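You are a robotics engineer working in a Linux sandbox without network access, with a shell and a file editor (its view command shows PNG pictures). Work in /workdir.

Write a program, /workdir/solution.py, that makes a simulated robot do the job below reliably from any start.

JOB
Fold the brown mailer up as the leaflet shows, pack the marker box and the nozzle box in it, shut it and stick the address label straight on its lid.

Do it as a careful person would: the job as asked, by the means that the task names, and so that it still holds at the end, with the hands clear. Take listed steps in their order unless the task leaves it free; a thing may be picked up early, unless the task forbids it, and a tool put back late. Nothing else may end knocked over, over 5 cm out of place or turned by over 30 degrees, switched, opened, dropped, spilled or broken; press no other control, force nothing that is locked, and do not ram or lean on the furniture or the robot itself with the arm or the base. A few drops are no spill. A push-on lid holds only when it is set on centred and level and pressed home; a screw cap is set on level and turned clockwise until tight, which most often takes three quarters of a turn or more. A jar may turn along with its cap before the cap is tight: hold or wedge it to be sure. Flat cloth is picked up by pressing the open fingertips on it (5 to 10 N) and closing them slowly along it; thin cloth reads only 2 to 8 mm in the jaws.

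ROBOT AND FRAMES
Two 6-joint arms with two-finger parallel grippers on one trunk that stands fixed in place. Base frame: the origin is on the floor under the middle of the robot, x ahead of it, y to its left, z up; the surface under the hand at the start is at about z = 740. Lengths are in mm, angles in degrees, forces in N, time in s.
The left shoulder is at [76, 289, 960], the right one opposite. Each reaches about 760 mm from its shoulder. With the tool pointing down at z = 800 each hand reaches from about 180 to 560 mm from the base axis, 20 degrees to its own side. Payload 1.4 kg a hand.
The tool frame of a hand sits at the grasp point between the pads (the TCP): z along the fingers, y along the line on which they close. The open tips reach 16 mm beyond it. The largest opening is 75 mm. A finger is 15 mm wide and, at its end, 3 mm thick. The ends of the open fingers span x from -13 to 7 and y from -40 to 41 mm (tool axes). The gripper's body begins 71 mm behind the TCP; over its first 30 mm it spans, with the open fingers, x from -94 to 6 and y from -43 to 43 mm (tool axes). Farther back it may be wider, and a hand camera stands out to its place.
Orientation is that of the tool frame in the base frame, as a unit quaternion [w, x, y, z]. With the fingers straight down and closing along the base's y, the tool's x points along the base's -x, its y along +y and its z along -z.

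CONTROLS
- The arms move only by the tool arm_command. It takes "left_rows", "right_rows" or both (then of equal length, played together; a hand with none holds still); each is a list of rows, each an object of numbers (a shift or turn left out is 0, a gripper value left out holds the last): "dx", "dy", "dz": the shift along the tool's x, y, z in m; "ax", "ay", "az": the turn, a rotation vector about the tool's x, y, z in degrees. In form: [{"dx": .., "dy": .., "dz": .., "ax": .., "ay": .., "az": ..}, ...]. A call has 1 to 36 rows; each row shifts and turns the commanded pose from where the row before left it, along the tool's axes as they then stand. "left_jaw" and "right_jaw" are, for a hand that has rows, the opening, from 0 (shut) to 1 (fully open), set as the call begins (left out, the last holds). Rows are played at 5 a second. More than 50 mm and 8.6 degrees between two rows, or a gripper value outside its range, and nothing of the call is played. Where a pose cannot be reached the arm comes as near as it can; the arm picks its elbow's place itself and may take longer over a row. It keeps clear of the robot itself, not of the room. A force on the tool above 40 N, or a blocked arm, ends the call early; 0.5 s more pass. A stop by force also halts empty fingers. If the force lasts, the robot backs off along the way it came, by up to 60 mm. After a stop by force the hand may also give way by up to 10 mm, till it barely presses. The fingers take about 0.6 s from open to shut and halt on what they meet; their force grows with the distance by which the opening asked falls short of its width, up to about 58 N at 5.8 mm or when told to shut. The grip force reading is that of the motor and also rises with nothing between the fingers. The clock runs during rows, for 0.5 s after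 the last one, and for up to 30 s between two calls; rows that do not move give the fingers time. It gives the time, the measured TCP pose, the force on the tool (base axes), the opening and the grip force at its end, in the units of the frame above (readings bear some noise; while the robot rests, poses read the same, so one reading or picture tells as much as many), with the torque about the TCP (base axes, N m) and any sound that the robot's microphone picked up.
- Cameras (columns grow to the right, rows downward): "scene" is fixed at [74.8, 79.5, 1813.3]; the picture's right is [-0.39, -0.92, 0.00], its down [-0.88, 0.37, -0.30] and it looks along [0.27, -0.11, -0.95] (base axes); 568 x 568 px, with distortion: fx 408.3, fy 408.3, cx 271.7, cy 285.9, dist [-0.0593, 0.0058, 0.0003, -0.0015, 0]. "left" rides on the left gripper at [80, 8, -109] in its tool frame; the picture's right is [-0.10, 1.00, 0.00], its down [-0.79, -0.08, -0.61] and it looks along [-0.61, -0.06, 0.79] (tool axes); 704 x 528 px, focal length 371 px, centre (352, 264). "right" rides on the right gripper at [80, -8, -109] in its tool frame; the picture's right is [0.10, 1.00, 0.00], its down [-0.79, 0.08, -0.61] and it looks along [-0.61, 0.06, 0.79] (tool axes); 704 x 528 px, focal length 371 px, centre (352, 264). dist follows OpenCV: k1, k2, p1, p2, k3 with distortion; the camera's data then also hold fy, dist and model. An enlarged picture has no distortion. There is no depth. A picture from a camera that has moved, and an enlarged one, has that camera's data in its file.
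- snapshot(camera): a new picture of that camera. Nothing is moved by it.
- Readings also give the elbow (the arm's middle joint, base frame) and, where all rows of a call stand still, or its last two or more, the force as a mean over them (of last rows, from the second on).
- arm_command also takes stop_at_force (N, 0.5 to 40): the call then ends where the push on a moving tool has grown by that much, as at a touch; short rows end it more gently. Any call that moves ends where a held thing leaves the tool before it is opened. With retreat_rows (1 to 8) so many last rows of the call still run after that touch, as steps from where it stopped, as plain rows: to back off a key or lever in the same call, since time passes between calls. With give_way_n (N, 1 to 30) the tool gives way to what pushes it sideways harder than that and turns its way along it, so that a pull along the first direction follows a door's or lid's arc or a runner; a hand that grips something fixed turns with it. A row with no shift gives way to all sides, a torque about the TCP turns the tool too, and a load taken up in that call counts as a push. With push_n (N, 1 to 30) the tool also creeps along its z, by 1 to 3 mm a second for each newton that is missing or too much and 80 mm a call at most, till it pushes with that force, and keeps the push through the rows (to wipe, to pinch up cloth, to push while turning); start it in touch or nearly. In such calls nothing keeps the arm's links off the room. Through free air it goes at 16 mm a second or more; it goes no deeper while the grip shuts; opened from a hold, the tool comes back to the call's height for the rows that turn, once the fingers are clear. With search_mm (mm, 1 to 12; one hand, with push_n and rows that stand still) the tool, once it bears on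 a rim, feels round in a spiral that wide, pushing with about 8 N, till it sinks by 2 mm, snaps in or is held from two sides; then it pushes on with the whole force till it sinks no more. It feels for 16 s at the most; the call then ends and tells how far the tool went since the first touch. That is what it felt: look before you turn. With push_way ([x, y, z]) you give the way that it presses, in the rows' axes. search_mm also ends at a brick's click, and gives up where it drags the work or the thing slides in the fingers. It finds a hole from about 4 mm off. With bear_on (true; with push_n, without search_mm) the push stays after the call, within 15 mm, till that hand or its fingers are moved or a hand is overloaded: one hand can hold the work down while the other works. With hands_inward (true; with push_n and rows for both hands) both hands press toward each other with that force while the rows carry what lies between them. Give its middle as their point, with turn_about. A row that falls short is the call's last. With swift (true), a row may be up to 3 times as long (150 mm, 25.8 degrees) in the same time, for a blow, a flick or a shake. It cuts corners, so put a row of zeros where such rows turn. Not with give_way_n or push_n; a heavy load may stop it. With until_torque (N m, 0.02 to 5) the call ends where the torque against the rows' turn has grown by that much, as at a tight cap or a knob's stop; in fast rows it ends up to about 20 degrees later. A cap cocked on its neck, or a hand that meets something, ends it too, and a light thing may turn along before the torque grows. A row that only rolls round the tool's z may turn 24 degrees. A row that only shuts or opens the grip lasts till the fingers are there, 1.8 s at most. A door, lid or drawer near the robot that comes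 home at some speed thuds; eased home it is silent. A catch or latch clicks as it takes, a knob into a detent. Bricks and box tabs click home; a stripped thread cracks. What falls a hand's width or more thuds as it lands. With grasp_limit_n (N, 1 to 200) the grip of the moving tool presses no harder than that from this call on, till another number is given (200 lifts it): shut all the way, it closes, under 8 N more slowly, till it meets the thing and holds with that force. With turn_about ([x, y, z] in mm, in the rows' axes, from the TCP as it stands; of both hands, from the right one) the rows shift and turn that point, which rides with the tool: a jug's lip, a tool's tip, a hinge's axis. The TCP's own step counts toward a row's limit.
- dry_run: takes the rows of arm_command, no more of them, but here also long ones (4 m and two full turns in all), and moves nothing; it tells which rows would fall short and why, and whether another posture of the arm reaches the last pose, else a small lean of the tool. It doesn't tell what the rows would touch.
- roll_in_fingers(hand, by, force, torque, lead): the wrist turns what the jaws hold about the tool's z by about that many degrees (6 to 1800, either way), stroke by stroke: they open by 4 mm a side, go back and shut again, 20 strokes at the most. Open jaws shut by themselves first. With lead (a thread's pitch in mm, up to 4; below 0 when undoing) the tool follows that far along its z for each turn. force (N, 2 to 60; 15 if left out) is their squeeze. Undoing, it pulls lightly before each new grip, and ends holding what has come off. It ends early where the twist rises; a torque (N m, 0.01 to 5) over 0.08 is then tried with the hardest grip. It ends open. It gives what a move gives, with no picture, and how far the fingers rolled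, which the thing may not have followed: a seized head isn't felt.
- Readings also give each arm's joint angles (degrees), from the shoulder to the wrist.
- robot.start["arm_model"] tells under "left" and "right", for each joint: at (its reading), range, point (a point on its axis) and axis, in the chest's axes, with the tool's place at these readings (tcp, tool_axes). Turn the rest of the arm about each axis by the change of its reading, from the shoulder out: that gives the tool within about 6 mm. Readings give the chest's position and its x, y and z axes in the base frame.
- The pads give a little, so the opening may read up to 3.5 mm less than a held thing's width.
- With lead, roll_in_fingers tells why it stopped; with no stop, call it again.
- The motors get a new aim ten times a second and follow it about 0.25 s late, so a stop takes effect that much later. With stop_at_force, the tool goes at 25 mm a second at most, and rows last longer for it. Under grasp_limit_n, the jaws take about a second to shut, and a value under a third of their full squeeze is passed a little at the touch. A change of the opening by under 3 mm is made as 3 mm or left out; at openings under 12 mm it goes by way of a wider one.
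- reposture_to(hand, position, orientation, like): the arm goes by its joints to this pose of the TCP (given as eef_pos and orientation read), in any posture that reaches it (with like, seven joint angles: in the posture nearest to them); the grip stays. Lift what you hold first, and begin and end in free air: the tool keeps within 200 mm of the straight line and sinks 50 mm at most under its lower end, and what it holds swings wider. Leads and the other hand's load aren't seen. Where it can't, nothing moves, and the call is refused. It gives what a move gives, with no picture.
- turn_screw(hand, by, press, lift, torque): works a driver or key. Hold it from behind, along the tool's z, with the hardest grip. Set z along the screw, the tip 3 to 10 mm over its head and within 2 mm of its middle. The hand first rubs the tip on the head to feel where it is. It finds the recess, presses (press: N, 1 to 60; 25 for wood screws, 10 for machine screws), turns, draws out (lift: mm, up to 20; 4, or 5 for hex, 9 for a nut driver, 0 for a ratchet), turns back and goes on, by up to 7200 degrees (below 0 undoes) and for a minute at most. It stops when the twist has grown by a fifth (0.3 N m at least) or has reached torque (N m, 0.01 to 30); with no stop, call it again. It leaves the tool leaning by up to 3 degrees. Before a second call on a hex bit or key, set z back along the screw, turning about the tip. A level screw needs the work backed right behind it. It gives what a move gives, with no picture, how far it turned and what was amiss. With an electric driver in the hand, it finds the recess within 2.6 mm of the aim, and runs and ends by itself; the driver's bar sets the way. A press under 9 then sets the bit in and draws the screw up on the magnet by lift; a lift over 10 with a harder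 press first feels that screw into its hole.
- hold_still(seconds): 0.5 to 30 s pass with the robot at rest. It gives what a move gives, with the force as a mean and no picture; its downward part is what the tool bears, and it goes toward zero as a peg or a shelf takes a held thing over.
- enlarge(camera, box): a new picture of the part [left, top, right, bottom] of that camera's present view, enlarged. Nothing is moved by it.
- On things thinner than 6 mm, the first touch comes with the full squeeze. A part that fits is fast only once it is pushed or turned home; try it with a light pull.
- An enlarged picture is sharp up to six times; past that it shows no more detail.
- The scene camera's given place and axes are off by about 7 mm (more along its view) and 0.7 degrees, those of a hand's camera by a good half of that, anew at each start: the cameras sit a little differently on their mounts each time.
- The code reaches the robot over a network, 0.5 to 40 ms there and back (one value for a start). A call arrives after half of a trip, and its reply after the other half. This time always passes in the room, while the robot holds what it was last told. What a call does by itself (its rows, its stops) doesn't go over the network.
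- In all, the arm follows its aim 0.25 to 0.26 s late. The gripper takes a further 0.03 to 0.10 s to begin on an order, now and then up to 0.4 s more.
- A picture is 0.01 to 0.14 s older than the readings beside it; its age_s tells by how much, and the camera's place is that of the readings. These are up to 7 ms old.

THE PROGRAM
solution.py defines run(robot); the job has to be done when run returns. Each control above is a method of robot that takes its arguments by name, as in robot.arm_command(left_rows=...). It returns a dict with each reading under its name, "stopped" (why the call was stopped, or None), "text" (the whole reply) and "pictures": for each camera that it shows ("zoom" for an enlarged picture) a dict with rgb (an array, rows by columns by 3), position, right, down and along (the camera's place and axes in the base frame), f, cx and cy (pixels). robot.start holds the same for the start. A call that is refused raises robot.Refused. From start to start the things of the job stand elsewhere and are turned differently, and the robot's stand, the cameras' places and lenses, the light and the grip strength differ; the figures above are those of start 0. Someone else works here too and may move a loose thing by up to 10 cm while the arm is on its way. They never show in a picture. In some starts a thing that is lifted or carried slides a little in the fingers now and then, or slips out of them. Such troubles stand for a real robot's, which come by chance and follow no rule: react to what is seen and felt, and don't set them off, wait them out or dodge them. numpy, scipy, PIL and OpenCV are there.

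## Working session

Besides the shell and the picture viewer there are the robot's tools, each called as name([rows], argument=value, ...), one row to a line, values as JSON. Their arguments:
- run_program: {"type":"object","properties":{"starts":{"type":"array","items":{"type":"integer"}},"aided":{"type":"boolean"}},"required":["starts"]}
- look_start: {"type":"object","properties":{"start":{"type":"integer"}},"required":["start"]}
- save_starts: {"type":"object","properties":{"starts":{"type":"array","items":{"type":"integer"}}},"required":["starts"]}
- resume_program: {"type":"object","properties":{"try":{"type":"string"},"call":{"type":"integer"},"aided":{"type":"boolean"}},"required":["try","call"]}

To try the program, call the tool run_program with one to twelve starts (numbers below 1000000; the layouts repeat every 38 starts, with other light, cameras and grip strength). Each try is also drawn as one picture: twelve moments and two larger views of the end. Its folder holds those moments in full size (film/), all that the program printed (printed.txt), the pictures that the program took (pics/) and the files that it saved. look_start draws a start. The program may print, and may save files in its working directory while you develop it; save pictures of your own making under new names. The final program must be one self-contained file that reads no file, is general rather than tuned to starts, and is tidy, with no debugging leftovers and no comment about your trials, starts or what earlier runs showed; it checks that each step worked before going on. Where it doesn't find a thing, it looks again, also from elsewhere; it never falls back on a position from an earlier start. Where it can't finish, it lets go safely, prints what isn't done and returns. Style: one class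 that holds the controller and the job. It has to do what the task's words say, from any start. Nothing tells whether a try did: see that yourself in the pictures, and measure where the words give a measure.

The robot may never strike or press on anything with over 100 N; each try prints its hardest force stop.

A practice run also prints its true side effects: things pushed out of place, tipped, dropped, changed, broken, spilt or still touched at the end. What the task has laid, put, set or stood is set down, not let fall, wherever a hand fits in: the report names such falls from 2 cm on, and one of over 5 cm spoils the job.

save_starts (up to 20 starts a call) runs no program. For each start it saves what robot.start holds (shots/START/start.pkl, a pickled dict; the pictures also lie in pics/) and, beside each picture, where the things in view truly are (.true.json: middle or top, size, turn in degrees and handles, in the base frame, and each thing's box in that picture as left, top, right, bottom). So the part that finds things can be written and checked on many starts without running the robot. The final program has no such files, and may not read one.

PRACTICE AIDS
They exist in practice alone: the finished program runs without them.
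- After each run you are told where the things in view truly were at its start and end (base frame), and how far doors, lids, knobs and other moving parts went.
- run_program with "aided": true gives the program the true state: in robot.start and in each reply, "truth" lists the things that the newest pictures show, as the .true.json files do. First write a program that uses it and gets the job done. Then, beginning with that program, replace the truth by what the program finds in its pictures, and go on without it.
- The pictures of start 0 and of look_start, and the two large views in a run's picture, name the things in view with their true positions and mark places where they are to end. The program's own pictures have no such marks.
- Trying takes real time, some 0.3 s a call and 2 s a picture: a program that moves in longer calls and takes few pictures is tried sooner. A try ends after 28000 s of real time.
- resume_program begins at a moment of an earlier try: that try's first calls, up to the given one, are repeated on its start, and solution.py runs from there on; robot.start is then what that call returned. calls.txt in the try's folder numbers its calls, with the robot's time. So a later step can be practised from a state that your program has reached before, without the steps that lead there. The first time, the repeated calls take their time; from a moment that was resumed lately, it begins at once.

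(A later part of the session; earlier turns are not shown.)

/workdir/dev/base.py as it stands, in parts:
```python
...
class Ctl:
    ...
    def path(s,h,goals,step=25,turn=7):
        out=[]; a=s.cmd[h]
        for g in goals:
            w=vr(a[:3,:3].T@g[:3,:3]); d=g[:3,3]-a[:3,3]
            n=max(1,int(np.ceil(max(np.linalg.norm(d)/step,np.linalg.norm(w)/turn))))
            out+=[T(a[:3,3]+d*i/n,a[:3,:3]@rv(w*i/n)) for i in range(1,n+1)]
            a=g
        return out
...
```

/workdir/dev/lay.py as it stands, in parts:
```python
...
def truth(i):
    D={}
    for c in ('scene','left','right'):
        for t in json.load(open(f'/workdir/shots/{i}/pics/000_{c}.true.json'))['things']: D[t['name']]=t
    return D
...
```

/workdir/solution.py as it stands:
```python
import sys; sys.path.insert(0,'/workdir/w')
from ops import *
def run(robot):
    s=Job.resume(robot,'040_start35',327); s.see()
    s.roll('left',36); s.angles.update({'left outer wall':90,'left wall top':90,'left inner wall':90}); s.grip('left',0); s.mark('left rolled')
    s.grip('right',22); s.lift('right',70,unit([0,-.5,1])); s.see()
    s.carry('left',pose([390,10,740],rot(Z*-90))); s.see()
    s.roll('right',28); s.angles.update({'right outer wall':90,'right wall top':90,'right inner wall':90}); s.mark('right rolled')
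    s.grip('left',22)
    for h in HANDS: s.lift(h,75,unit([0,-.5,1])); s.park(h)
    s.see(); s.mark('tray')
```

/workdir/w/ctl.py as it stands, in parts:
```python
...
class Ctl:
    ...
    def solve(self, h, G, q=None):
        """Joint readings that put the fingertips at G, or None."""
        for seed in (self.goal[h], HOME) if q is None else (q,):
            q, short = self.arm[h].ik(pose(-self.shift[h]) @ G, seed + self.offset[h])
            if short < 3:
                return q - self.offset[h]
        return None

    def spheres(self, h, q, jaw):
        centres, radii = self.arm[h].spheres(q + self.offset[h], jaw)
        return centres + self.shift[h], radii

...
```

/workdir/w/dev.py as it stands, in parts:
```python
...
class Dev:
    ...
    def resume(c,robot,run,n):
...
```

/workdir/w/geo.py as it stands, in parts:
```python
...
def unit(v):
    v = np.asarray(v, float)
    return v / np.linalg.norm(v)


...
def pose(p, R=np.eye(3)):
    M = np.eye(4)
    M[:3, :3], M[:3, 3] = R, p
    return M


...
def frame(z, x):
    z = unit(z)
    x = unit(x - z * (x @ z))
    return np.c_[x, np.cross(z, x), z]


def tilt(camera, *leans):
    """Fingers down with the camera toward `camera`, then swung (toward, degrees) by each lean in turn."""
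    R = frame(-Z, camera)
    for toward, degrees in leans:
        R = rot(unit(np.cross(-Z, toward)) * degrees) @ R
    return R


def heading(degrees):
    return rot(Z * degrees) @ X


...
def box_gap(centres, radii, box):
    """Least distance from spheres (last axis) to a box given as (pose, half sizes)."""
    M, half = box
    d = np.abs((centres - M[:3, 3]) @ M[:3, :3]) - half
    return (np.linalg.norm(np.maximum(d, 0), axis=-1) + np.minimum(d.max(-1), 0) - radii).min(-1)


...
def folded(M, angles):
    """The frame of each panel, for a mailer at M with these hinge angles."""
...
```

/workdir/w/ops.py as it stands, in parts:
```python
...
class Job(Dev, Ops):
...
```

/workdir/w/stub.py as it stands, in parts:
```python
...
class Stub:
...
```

```bash
cd /workdir
cat > /tmp/t.py <<'E'
import sys; sys.path.insert(0,'/workdir/w')
from stub import *
from ops import *
import itertools
r=Stub(35); s=Job.resume(r,'049_start35',395)
tray={n:90 for n in PANELS if any(k in n for k in('wall','ear'))}
def pinch(name,angles,a,r,along,slant,cam):
    P=PANELS[name]; F=folded(np.eye(4),{**angles,name:a})[name]; t=np.cross(P.out,Z)
    e=unit(along); d=-(P.out*np.sin(np.radians(slant))+e*np.cos(np.radians(slant))); x=cam*(P.out*np.cos(np.radians(slant))-e*np.sin(np.radians(slant)))
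    return F@pose(P.hinge+P.out*r+along,frame(d,x))
def test(h,Gs,As,other,skip):
    q=None; low=1e9; lim=1e9; what=None
    for G,A in zip(Gs,As):
        q=s.solve(h,s.M@G,q)
        if q is None: return None
        lim=min(lim,np.minimum(q-s.arm[h].range[:,0],s.arm[h].range[:,1]-q).min())
        C,R=s.spheres(h,q,4); d={'plat':box_gap(C,R,PLATFORM),'table':(C[:,2]-R-740).min()}
        if other is not None: D,S=s.spheres(OTHER[h],other,9); d['arm']=(np.linalg.norm(C[:,None]-D,axis=-1)-S-R[:,None]).min()
        for n,F in folded(s.M,A).items():
            if n not in skip: d[n]=box_gap(C,R,(F@PANELS[n].box[0],PANELS[n].box[1]))
        n=min(d,key=d.get)
        if d[n]<low: low,what=d[n],n
    return round(low),what,round(lim)
if __name__=='__main__':
  for x,y,yaw in ((400,-20,-90),(400,-20,-120),(400,-20,-60),(450,-20,-90)):
    s.M=pose([x,y,740],rot(Z*yaw)); print('M',x,y,yaw)
    for h in ('right','left'):
      for sl,cam in itertools.product((0,15,30,45,60),(1,-1)):
        ts=np.linspace(0,145,9); Gs=[pinch('tuck flap',tray,t,32,X*SIDE[h]*55,sl,cam) for t in ts]
        res=test(h,Gs,[{**tray,'tuck flap':t} for t in ts],None,('tuck flap',))
        if res: print('  tuck',h,sl,cam,res)
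    for sl in (20,30,45,60):
        ts=np.linspace(0,150,9); Gs=[pinch('right lid wing',tray,t,33,Y*195,sl,1) for t in ts]
        print('  wing',sl,test('right',Gs,[{**tray,'right lid wing':t} for t in ts],None,('right lid wing',)))
E
python /tmp/t.py
```

```text
M 400 -20 -90
  wing 20 (-16, 'tuck flap', 15)
  wing 30 (-13, 'tuck flap', 12)
  wing 45 None
  wing 60 None
M 400 -20 -120
  wing 20 None
  wing 30 None
  wing 45 None
  wing 60 None
M 400 -20 -60
  wing 20 None
  wing 30 None
  wing 45 None
  wing 60 None
M 450 -20 -90
  wing 20 (-16, 'tuck flap', 6)
  wing 30 None
  wing 45 None
  wing 60 None
```

```bash
cd /workdir; cat > /tmp/t2.py <<'E'
import sys; sys.path.insert(0,'/tmp')
from t import *
def span(h,Gs):
    best=(0,0,0)
    for seed in (HOME,HOME+[0,30,-40,-80,0,0],HOME+[0,30,-40,-80,-50,90],HOME+[0,30,-40,-80,-50,-90]):
        q=s.solve(h,s.M@Gs[0],seed); n=0; lim=99
        while q is not None:
            lim=min(lim,np.minimum(q-s.arm[h].range[:,0],s.arm[h].range[:,1]-q).min()); n+=1
            if n==len(Gs): break
            q=s.solve(h,s.M@Gs[n],q)
        best=max(best,((n-1)*10,round(lim),0))
    return best[:2]
print(s.arm['right'].range.T, s.goal['right'])
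for x,y,yaw in ((400,-20,-90),(450,-20,-90),(450,-20,-120),(450,-20,-150),(500,-20,-150),(500,-20,-120),(450,-20,-180),(520,-20,-180)):
    s.M=pose([x,y,740],rot(Z*yaw)); out=[]
    for sl,cam in itertools.product((0,15,30,45,60,90),(1,-1)):
        ts=np.arange(0,151,10); Gs=[pinch('tuck flap',tray,t,32,X*55,sl,cam) for t in ts]
        res=span('right',Gs)
        if res[0]>=70: out.append((sl,cam,*res))
    print(x,y,yaw,out)
E
python /tmp/t2.py
```

```text
[[-148.  -88.    2.  -88.    2. -118.]
 [ 173.  118.  175.   88.  178.  118.]] [ -7.7   8.9 109.2  61.   91.2 -39.1]
400 -20 -90 [(0, -1, 70, 4), (15, 1, 90, 3), (15, -1, 80, 3), (30, 1, 80, 10), (30, -1, 70, 19), (45, 1, 80, 6), (45, -1, 80, 3), (60, 1, 80, 5), (60, -1, 80, 8)]
450 -20 -90 [(0, -1, 110, 3), (15, 1, 100, 3), (15, -1, 80, 11), (30, 1, 90, 4), (30, -1, 80, 9), (45, 1, 80, 12), (45, -1, 80, 10), (60, 1, 80, 9), (60, -1, 80, 8)]
450 -20 -120 [(15, -1, 70, 6), (30, -1, 70, 18), (45, -1, 80, 12), (60, -1, 80, 25)]
450 -20 -150 [(15, -1, 70, 10), (30, -1, 80, 16), (45, -1, 90, 6), (60, -1, 80, 6)]
500 -20 -150 [(15, -1, 80, 4), (30, -1, 90, 3), (45, -1, 90, 11), (60, -1, 90, 3)]
500 -20 -120 [(15, -1, 70, 12), (30, -1, 80, 7), (45, -1, 80, 16), (60, -1, 90, 4)]
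450 -20 -180 [(0, -1, 70, 4), (15, -1, 90, 8), (30, -1, 80, 3)]
520 -20 -180 [(0, -1, 100, 3), (15, -1, 90, 14), (30, -1, 80, 4)]
```

```bash
cd /workdir
cat dev/lay.py | head -12; cat > /tmp/t3.py <<'E'
import sys; sys.path[:0]=['/workdir/w','/workdir/dev']
from stub import *
from ops import *
from lay import truth
for i in range(38):
    T=truth(i); s=Job(Stub(i)); out=[]
    for n in ('marker box','nozzle box'):
        t=T[n]; c=np.array(t['centre']); u=heading(t['yaw']); v=np.cross(Z,u); best=None
        for a,b,cam in sorted([(a,b,cam) for a in range(-50,51,5) for b in (0,-6,6,-11,11,16,-16) for cam in (1,-1)],key=lambda k:abs(k[0])+2.5*abs(k[1])):
            R=tilt(v*cam,(v,a),(u,b)); q=s.solve('left',pose(c-6*Z,R),HOME)
            if q is not None and s.solve('left',pose(c+35*Z,R),q) is not None: best=(a*-cam,b); break
        r=c[:2]-[76,289]; out.append((int(np.linalg.norm(r)),int((t['yaw']-np.degrees(np.arctan2(r[1],r[0]))+90)%180-90),best))
    l=T['address label']; r=np.array(l['centre'][:2])-[76,-289]
    print(i,out,'| label',int(np.linalg.norm(r)),int(np.degrees(np.arctan2(r[1],r[0]))),int(l['yaw']+90))
E
python /tmp/t3.py
```

```text
from vis import *
def truth(i):
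    D={}
    for c in ('scene','left','right'):
        for t in json.load(open(f'/workdir/shots/{i}/pics/000_{c}.true.json'))['things']: D[t['name']]=t
    return D
def sproj(p,P):
    C=campose(p); Q=(P-C[:3,3])@C[:3,:3]; x=Q[...,0]/Q[...,2]; y=Q[...,1]/Q[...,2]
    d=p.get('dist',[0]*5); r=x*x+y*y; k=1+d[0]*r+d[1]*r*r+d[4]*r**3
    return np.stack([(x*k+2*d[2]*x*y+d[3]*(r+2*x*x))*p['f']+p['cx'],(y*k+d[2]*(r+2*y*y)+2*d[3]*x*y)*p.get('fy',p['f'])+p['cy']],-1)
def top(p,step=5,z=740):
    xs=np.arange(900,50,-step); ys=np.arange(700,-700,-step); P=np.stack([*np.meshgrid(xs,ys,indexing='ij'),np.full((len(xs),len(ys)),z)],-1)
0 [(316, -60, (0, 0)), (364, -48, (0, 0))] | label 431 -26 22
1 [(469, 8, (0, 0)), (552, 7, (0, 6))] | label 571 1 7
2 [(382, 38, (0, 0)), (322, 48, (0, 0))] | label 412 -18 -36
3 [(407, 31, (0, 0)), (337, 39, (0, 0))] | label 367 0 -25
4 [(316, 67, (0, 0)), (294, 82, (0, 0))] | label 308 -23 31
5 [(212, 25, (0, 0)), (291, 18, (0, 0))] | label 303 -23 22
6 [(384, 43, (0, 0)), (328, 53, (0, 0))] | label 472 -24 21
7 [(360, 81, (0, 0)), (382, 68, (0, 0))] | label 502 -17 -25
8 [(335, -27, (0, 0)), (262, -35, (0, 0))] | label 365 -32 10
9 [(424, 85, (0, 0)), (426, -82, (0, 0))] | label 477 -11 -8
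10 [(363, 82, (0, 0)), (362, -83, (0, 0))] | label 422 -15 20
11 [(330, -28, (0, 0)), (405, -22, (0, 0))] | label 447 -10 31
12 [(455, 55, (0, 0)), (412, 64, (0, 0))] | label 462 -17 -8
13 [(348, -67, (0, 0)), (388, -55, (0, 0))] | label 341 2 30
14 [(324, 84, (0, 0)), (344, 70, (0, 0))] | label 449 -21 15
15 [(323, 65, (0, 0)), (297, 79, (0, 0))] | label 379 -31 -6Traceback (most recent call last):
  File "/tmp/t3.py", line 13, in <module>
    l=T['address label']; r=np.array(l['centre'][:2])-[76,-289]
      ~^^^^^^^^^^^^^^^^^
KeyError: 'address label'
```

```bash
cd /workdir; ls; wc -l w/*.py dev/*.py solution.py
```

```text
dev
pics
runs
shots
solution.py
start0
summ.py
w
  228 w/ctl.py
   38 w/dev.py
  201 w/geo.py
  177 w/ops.py
   42 w/stub.py
   76 dev/base.py
  140 dev/core.py
   18 dev/geom.py
   98 dev/job.py
   21 dev/lay.py
   15 dev/mont.py
   20 dev/rect0.py
   39 dev/stub.py
   58 dev/vis.py
   11 solution.py
 1182 total
```

```bash
cd /workdir; cat w/geo.py; cat w/ctl.py
```

```text
import cv2
import numpy as np
from scipy.ndimage import map_coordinates
from scipy.spatial.transform import Rotation

X, Y, Z = np.eye(3)
O = np.zeros(3)
HANDS = ('left', 'right')
SIDE = {'left': -1, 'right': 1}
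OTHER = {'left': 'right', 'right': 'left'}
TABLE = 740.
MID = 1.4                                        # half the card's thickness
STIFF = np.array([80, 80, 80, 10, 10, 10.])      # joint stiffness, N m / rad
DEAD = np.array([.24, .75, .55, .38, .38, .36])  # joint friction as a lag, degrees
HOME = np.array([0, 30, 90, 40, 90, 0.])


def unit(v):
    v = np.asarray(v, float)
    return v / np.linalg.norm(v)


def cross_matrix(v):
    return np.array([[0, -v[2], v[1]], [v[2], 0, -v[0]], [-v[1], v[0], 0]])


def rot(v):
    """Rotation matrix of a rotation vector in degrees."""
    return cv2.Rodrigues(np.radians(np.asarray(v, float)))[0]


def rotvec(R):
    return np.degrees(Rotation.from_matrix(R).as_rotvec())


def pose(p, R=np.eye(3)):
    M = np.eye(4)
    M[:3, :3], M[:3, 3] = R, p
    return M


def inv(M):
    return pose(-M[:3, 3] @ M[:3, :3], M[:3, :3].T)


def put(M, P):
    """Points P of the frame M, in that frame's parent."""
    return np.asarray(P, float) @ M[:3, :3].T + M[:3, 3]


def between(A, B, t):
    return pose(A[:3, 3] + (B[:3, 3] - A[:3, 3]) * t, A[:3, :3] @ rot(t * rotvec(A[:3, :3].T @ B[:3, :3])))


def gap(A, B):
    return np.linalg.norm(A[:3, 3] - B[:3, 3]), np.linalg.norm(rotvec(A[:3, :3].T @ B[:3, :3]))


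def frame(z, x):
    z = unit(z)
    x = unit(x - z * (x @ z))
    return np.c_[x, np.cross(z, x), z]


def tilt(camera, *leans):
    """Fingers down with the camera toward `camera`, then swung (toward, degrees) by each lean in turn."""
    R = frame(-Z, camera)
    for toward, degrees in leans:
        R = rot(unit(np.cross(-Z, toward)) * degrees) @ R
    return R


def heading(degrees):
    return rot(Z * degrees) @ X


def swung(u, angle, along, inward=0.):
    """A vector in a flap that points along u when flat and is raised by `angle`."""
    c, s = np.cos(np.radians(angle)), np.sin(np.radians(angle))
    return along * (u * c + Z * s) + inward * (Z * c - u * s)


def box_gap(centres, radii, box):
    """Least distance from spheres (last axis) to a box given as (pose, half sizes)."""
    M, half = box
    d = np.abs((centres - M[:3, 3]) @ M[:3, :3]) - half
    return (np.linalg.norm(np.maximum(d, 0), axis=-1) + np.minimum(d.max(-1), 0) - radii).min(-1)


class Arm:
    """Kinematics of one arm. Its tool frame lies at the fingertips."""
    TIP = pose([0, 0, 16.])

    def __init__(self, model, chest):
        used = [0, 1, 3, 4, 5, 6]
        self.zero = np.array(model['at'])[used]
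        self.range = np.array(model['range'])[used]
        self.points = put(chest, np.array(model['point'])[used])
        self.axes = np.array([chest[:3, :3] @ unit(model['axis'][i]) for i in used])
        U, _, V = np.linalg.svd(np.array(model['tool_axes']).T)
        self.tool = chest @ pose(model['tcp'], U @ V) @ self.TIP
        self.twists = np.zeros((6, 4, 4))
        for W, p, a in zip(self.twists, self.points, self.axes):
            W[:3, :3], W[:3, 3] = cross_matrix(a), np.cross(p, a)

    def chain(self, q):
        """Tool pose, and a point and the direction of each joint's axis; q may hold many postures."""
        a = np.radians(q - self.zero)[..., None, None]
        M = np.eye(4) + np.sin(a) * self.twists + (1 - np.cos(a)) * (self.twists @ self.twists)
        for i in range(1, 6):
            M[..., i, :, :] = M[..., i - 1, :, :] @ M[..., i, :, :]
        R = M[..., :3, :3]
        return M[..., 5, :, :] @ self.tool, (R @ self.points[..., None])[..., 0] + M[..., :3, 3], (R @ self.axes[..., None])[..., 0]

    def fk(self, q):
        return self.chain(q)[0]

    def ik(self, G, q, margin=4):
        """The posture nearest to q for the tool pose G, and how far it falls short."""
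        weight = np.array([1, 1, 1, 3, 3, 3.])
        for _ in range(50):
            M, P, A = self.chain(q)
            e = np.r_[G[:3, 3] - M[:3, 3], rotvec(G[:3, :3] @ M[:3, :3].T)] * weight
            if np.abs(e).max() < .03:
                break
            J = np.r_[np.radians(np.cross(A, M[:3, 3] - P)).T, A.T] * weight[:, None]
            step = np.linalg.solve(J.T @ J + .1 * np.eye(6), J.T @ e)
            last, q = q, np.clip(q + step * min(1, 20 / np.abs(step).max()), self.range[:, 0] + margin, self.range[:, 1] - margin)
            if np.abs(q - last).max() < 1e-3:
                break
        return q, np.linalg.norm(e)

    def yielding(self, q, load):
        """How far the soft joints give way under a force and moment (N, N mm) at the fingertips."""
        M, P, A = self.chain(q)
        return np.degrees((np.cross(A, M[:3, 3] - P) @ load[:3] + A @ load[3:]) / 1000 / STIFF)

    def spheres(self, q, jaw):
        """Centres and radii of spheres that fill the hand, the wrist and the forearm."""
        M, P, A = self.chain(q)
        wide = max(33, jaw / 2 + 17)
        hand = [(x, y, -92, 16) for x in (-78, -44, -10) for y in (-wide, 0, wide)]
        hand += [(-44, 0, -130, 33), (-44, 0, -170, 35), (85, 0, -133, 22), (45, 0, -115, 12)]
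        hand += [(x, g * (jaw / 2 + y), z, r) for g in (-1, 1) for x, y, z, r in
                 ((0, 1, -6, 6), (-6, 2, -20, 9), (-2, 4, -38, 8), (-23, 4, -38, 8), (-5, 9, -58, 11), (-26, 9, -58, 11), (-45, 9, -58, 11), (-70, 12, -70, 13))]
        hand = np.array(hand, float)
        wrist, elbow = P[..., 3:4, :], P[..., 2:3, :]
        motor = A[..., 4:5, :] * np.sign(self.axes[4] @ (self.points[4] - self.points[5]))
        centres = [hand[:, :3] @ np.swapaxes(M[..., :3, :3], -1, -2) + M[..., None, :3, 3],
                   P[..., 4:5, :] + motor * np.array([[12], [40]]),
                   wrist + (elbow - wrist) * np.linspace(0, 1, 5)[:, None]]
        return np.concatenate(centres, -2), np.r_[hand[:, 3], 36, 36, 45, 40, 40, 45, 50]


class Panel:
    """A panel of the mailer's blank: X runs to the right, Y toward the lid, from the middle of the bottom."""

    def __init__(self, parent, hinge, out, outline):
        self.parent, self.out = parent, out
        self.hinge = out * hinge + MID * Z
        self.outline = np.array([(x, y, MID) for x, y in outline], float)
        low, high = self.outline.min(0), self.outline.max(0)
        self.box = pose((low + high) / 2), (high - low) / 2 + MID * Z


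def blank():
    def whole(half):
        return half + [(-x, y) for x, y in half[::-1]]

    panels = {'bottom': Panel(None, 0, X, whole([(93.2, -56.4), (93.2, 56.4)])),
              'front wall': Panel('bottom', 56.4, -Y, whole([(3, -111), (9, -115), (12, -121.2), (89.9, -121.2), (89.9, -56.4)])),
              'back wall': Panel('bottom', 56.4, Y, whole([(89.9, 56.4), (89.9, 121.5)])),
              'lid': Panel('back wall', 121.5, Y, whole([(82.3, 121.5), (82.3, 231)])),
              'tuck flap': Panel('lid', 231, Y, whole([(77.5, 231), (77.5, 272), (75.5, 280), (72, 285), (65, 290), (57, 291)]))}
    ear = [(89.9, 59.5), (138, 59.5), (142, 64), (142, 103), (117, 117.5), (89.9, 119)]
    sides = {'front ear': ('front wall', 89.9, [(x, -y) for x, y in ear]),
             'back ear': ('back wall', 89.9, ear),
             'outer wall': ('bottom', 93.2, [(93.2, -57.3), (158.3, -57.3), (158.3, 57.3), (93.2, 57.3)]),
             'wall top': ('outer wall', 158.3, [(158.3, -54), (165.1, -53.7), (165.1, 53.7), (158.3, 54)]),
             'inner wall': ('wall top', 165.1, [(165.1, -53.7), (228, -51), (228, -42), (230.7, -38), (230.7, -21), (228, -17), (228, 17),
                                                (230.7, 21), (230.7, 38), (228, 42), (228, 51), (165.1, 53.7)]),
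             'lid wing': ('lid', 82.3, [(82.3, 125), (96, 128), (108, 135), (120, 146), (129, 157), (138, 171), (138, 205), (82.3, 225.5)])}
    for side, g in SIDE.items():
        for name, (parent, hinge, outline) in sides.items():
            parent = f'{side} {parent}' if parent in sides else parent
            panels[f'{side} {name}'] = Panel(parent, hinge, g * X, [(g * x, y) for x, y in outline])
    return panels


PANELS = blank()
PLATFORM = pose([0, 0, 820]), np.array([160, 440, 74])


def folded(M, angles):
    """The frame of each panel, for a mailer at M with these hinge angles."""
    frames = {None: M}
    for name, panel in PANELS.items():
        R = rot(np.cross(panel.out, Z) * angles.get(name, 0))
        frames[name] = frames[panel.parent] @ pose(panel.hinge - R @ panel.hinge, R)
    del frames[None]
    return frames
import re
from geo import *


class Trouble(Exception):
    """A step went wrong in a way that calls for a new look."""


class Ctl:
    heard = ''

    def __init__(self, robot):
        self.robot, self.reading = robot, robot.start
        chest = pose(self.reading['chest position'], np.array(self.reading['chest axes']).T)
        self.arm = {h: Arm(self.reading['arm_model'][h], chest) for h in HANDS}
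        self.offset = {h: np.zeros(6) for h in HANDS}
        self.shift = {h: np.zeros(3) for h in HANDS}
        self.jaw = {h: 75. for h in HANDS}
        self.aim, self.sent, self.goal, self.way, self.load = {}, {}, {}, {}, {}
        self.adrift = {h: False for h in HANDS}
        self.M, self.angles, self.things = np.eye(4), {}, {}
        self.random = np.random.default_rng(0)
        for h in HANDS:
            self.anchor(h)

    # ---- readings

    def call(self, name, **arguments):
        reply = getattr(self.robot, name)(**arguments)
        if 'left_eef_pos' in reply:
            self.reading = reply
            self.heard += ' '.join(re.findall(r'heard: (.*)', reply['text']))
        return reply

    def read(self, h):
        w, *v = self.reading[h + '_orientation']
        return pose(self.reading[h + '_eef_pos'], Rotation.from_quat([*v, w]).as_matrix()) @ Arm.TIP

    def joints(self, h):
        return self.arm[h].ik(self.read(h), np.delete(self.reading[h + '_joint angles'], 2), -5)[0]

    def tool(self, h, q=None):
        """Where the fingertips truly are at these joint readings (the present ones if left out)."""
        return pose(self.shift[h]) @ self.arm[h].fk((self.joints(h) if q is None else q) + self.offset[h])

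    def meant(self, h):
        """The pose that the hand was last sent to, in the mailer's frame."""
        return inv(self.M) @ self.tool(h, self.goal[h])

    def at(self, h):
        return inv(self.M) @ self.tool(h)

    def force(self, h):
        return self.M[:3, :3].T @ self.reading[h + '_contact_force']

    def anchor(self, h):
        self.aim[h], self.sent[h] = self.read(h), self.joints(h)
        self.goal[h], self.way[h], self.load[h] = self.sent[h].copy(), np.zeros(6), np.zeros(6)

    # ---- planning

    def solve(self, h, G, q=None):
        """Joint readings that put the fingertips at G, or None."""
        for seed in (self.goal[h], HOME) if q is None else (q,):
            q, short = self.arm[h].ik(pose(-self.shift[h]) @ G, seed + self.offset[h])
            if short < 3:
                return q - self.offset[h]
        return None

    def spheres(self, h, q, jaw):
        centres, radii = self.arm[h].spheres(q + self.offset[h], jaw)
        return centres + self.shift[h], radii

    def clearance(self, h, q, jaw, other=None, touching=()):
        """Free room round the arm in each posture; `touching` names what it may come close to."""
        centres, radii = self.spheres(h, q, jaw)
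        g = OTHER[h]
        others, sizes = self.spheres(g, *(other or (self.goal[g], self.jaw[g])))
        room = (np.linalg.norm(centres[..., None, :] - others, axis=-1) - sizes - radii[:, None]).min((-1, -2))
        boxes = {'platform': PLATFORM, 'table': (pose([0, 0, TABLE - 500]), np.array([2000, 2000, 500])), **self.things}
        if 'mailer' not in touching:
            boxes.update({n: (F @ PANELS[n].box[0], PANELS[n].box[1]) for n, F in folded(self.M, self.angles).items()})
        for name, box in boxes.items():
            if name not in touching:
                room = np.minimum(room, box_gap(centres, radii, box))
        return room

    def route(self, h, end, jaw):
        """Postures from the present one to `end` that keep clear of everything known."""
        start = self.goal[h]
        need = min(20, *(self.clearance(h, np.array([start, end]), jaw) - 2))
        t = np.linspace(0, 1, 31)
        bumps = np.sin(np.pi * t[:, None] * [1, 2, 3])
        line = start + t[:, None] * (end - start)
        wanted = np.minimum(20, need + 150 * np.minimum(t, 1 - t))
        low, high = self.arm[h].range.T + np.array([[3], [-3]]) - self.offset[h]
        best = np.zeros((3, 6))
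        for attempt in range(40):
            tries = best + self.random.normal(size=(24, 3, 6)) * np.array([[12], [7], [4]]) * self.random.random((24, 1, 1))
            tries[0] = best
            paths = np.clip(line + bumps @ tries, np.minimum(low, line), np.maximum(high, line))
            lack = np.maximum(wanted - self.clearance(h, paths, jaw), 0)
            pick = np.argmin(lack.sum(1) + lack.max(1) + .02 * np.abs(tries).sum((1, 2)))
            best = tries[pick]
            if lack[pick].max() < (1 if attempt < 25 else 8):
                return paths[pick]
        raise Trouble(f'no clear way for the {h} hand')

    # ---- moving

    def place(self, p, R, force=O, moment=O):
        """A waypoint given in the mailer's frame: fingertip pose, and the force and moment to exert there."""
        return self.M @ pose(p, R), np.r_[self.M[:3, :3] @ force, self.M[:3, :3] @ moment]

    def rows(self, h, poses):
        """Rows that take the hand's aim through the poses, and for each row the pose that it heads for."""
        rows, heads = [], []
        for k, B in enumerate(poses):
            A = self.aim[h]
            far, turn = gap(A @ inv(Arm.TIP), B @ inv(Arm.TIP))
            n = int(max(far / 44, turn / 8)) + 1
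            if len(rows) + n > 36:
                break
            for i in range(1, n + 1):
                G = between(A, B, i / n)
                D = Arm.TIP @ inv(self.aim[h]) @ G @ inv(Arm.TIP)
                rows.append(dict(zip(('dx', 'dy', 'dz', 'ax', 'ay', 'az'), map(float, [*D[:3, 3] / 1000, *rotvec(D[:3, :3])]))))
                heads.append(k)
                self.aim[h] = G
        return rows, heads

    def play(self, h, postures, **options):
        """Sends the hand through the postures. A flap that parts from the fingers only interrupts it."""
        poses, g = list(self.arm[h].fk(np.array(postures))), OTHER[h]
        for _ in range(12):
            rows, heads = self.rows(h, poses)
            reply = self.call('arm_command', **{h + '_rows': rows, h + '_jaw': self.jaw[h] / 75}, **options)
            stopped = reply['stopped'] or ''
            if 'left the tool' in stopped:
                held = self.aim[g]
                for hand in HANDS:
                    self.aim[hand], self.adrift[hand] = self.read(hand), True
                self.call('arm_command', **{g + '_rows': self.rows(g, [held])[0]})
                row = re.search(r'row (\d+)', stopped)
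                poses = poses[heads[min(int(row[1]), len(heads)) - 1] if row else 0:]
            elif stopped or 'out of reach' in reply['text']:
                break
            else:
                poses = poses[heads[-1] + 1:]
                if not poses:
                    self.sent[h] = postures[-1]
                    return
        for hand in HANDS if stopped else (h,):
            self.anchor(hand)
            self.adrift[hand] = True
        raise Trouble(f"the {h} arm was stopped: {stopped or 'out of reach'}")

    def follow(self, h, path, **options):
        """Plays (posture, load) pairs, leading each joint by what the load and its friction hold back."""
        arm, postures = self.arm[h], []
        last = self.goal[h] + arm.yielding(self.goal[h], self.load[h])
        for q, load in path:
            lead = q + arm.yielding(q, load)
            self.way[h] = np.clip(self.way[h] + (lead - last) / .1, -1, 1)
            postures.append(lead + DEAD * self.way[h])
            last, self.goal[h], self.load[h] = lead, q, load
        self.play(h, postures, **options)

    def move(self, h, waypoints, step=20, turn=6, **options):
        """Straight lines through the waypoints, at most `step` mm and `turn` degrees a row."""
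        q, load, path = self.goal[h], self.load[h], []
        A = self.tool(h, q)
        for B, wanted in waypoints:
            far, angle = gap(A, B)
            change = np.linalg.norm((wanted - load) * [1, 1, 1, .01, .01, .01])
            n = int(max(far / step, angle / turn, change / step * 5) - .01) + 1
            for i in range(1, n + 1):
                q = self.solve(h, between(A, B, i / n), q)
                if q is None:
                    raise Trouble(f'the {h} hand cannot reach {B[:3, 3].round()}')
                path.append((q, load + (wanted - load) * i / n))
            A, load = B, wanted
        self.follow(h, path, **options)

    def travel(self, h, waypoint, jaw=None):
        """Goes to a pose through free air, round whatever is in the way."""
        end = self.solve(h, waypoint[0])
        if end is None:
            raise Trouble(f'the {h} hand cannot reach {waypoint[0][:3, 3].round()}')
        jaw = self.jaw[h] if jaw is None else jaw
        path = self.route(h, end, max(jaw, self.jaw[h]))
        run = np.r_[0, np.cumsum(np.abs(np.diff(path, axis=0) * [1.5, 1.3, 1.3, 1, 1, .8]).max(1))] + np.linspace(0, 1e-6, len(path))
        marks = np.linspace(0, run[-1], int(run[-1] / 6) + 2)[1:]
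        self.jaw[h] = jaw
        self.follow(h, [(q, np.zeros(6)) for q in np.array([np.interp(marks, run, joint) for joint in path.T]).T])
        if self.adrift[h]:
            self.realign(h)

    def realign(self, h):
        """After a stop the robot's aim is not quite known: names it outright."""
        G = self.aim[h] @ inv(Arm.TIP)
        self.call('reposture_to', hand=h, position=G[:3, 3].tolist(), orientation=np.roll(Rotation.from_matrix(G[:3, :3]).as_quat(), 1).tolist())
        self.adrift[h] = False

    def grip(self, h, jaw, limit=200):
        self.jaw[h] = jaw
        self.play(h, [self.sent[h]] * 4, grasp_limit_n=limit)
        return self.reading[h + '_width']

    def settle(self, h, within=1.):
        """Nudges the joints past their friction till the fingertips are where they were sent."""
        for _ in range(4):
            q = self.joints(h)
            if gap(self.tool(h, q), self.tool(h, self.goal[h]))[0] < within:
                return
            error = self.goal[h] - q
            moving = np.abs(error) > .04
            taut = (self.sent[h] - q) * np.sign(error) > .7 * DEAD
            self.way[h] = np.where(moving, np.sign(error), self.way[h])
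            self.play(h, [np.where(moving, np.where(taut, self.sent[h] + error, self.goal[h] + .8 * DEAD * np.sign(error)), self.sent[h])])

    def wait(self, seconds):
        self.call('hold_still', seconds=seconds)

    def lift(self, h, by=40, way=Z):
        """Takes the load off, then draws the hand away."""
        G = self.meant(h)
        self.move(h, [self.place(G[:3, 3] + way * d, G[:3, :3]) for d in (2, by)])
```

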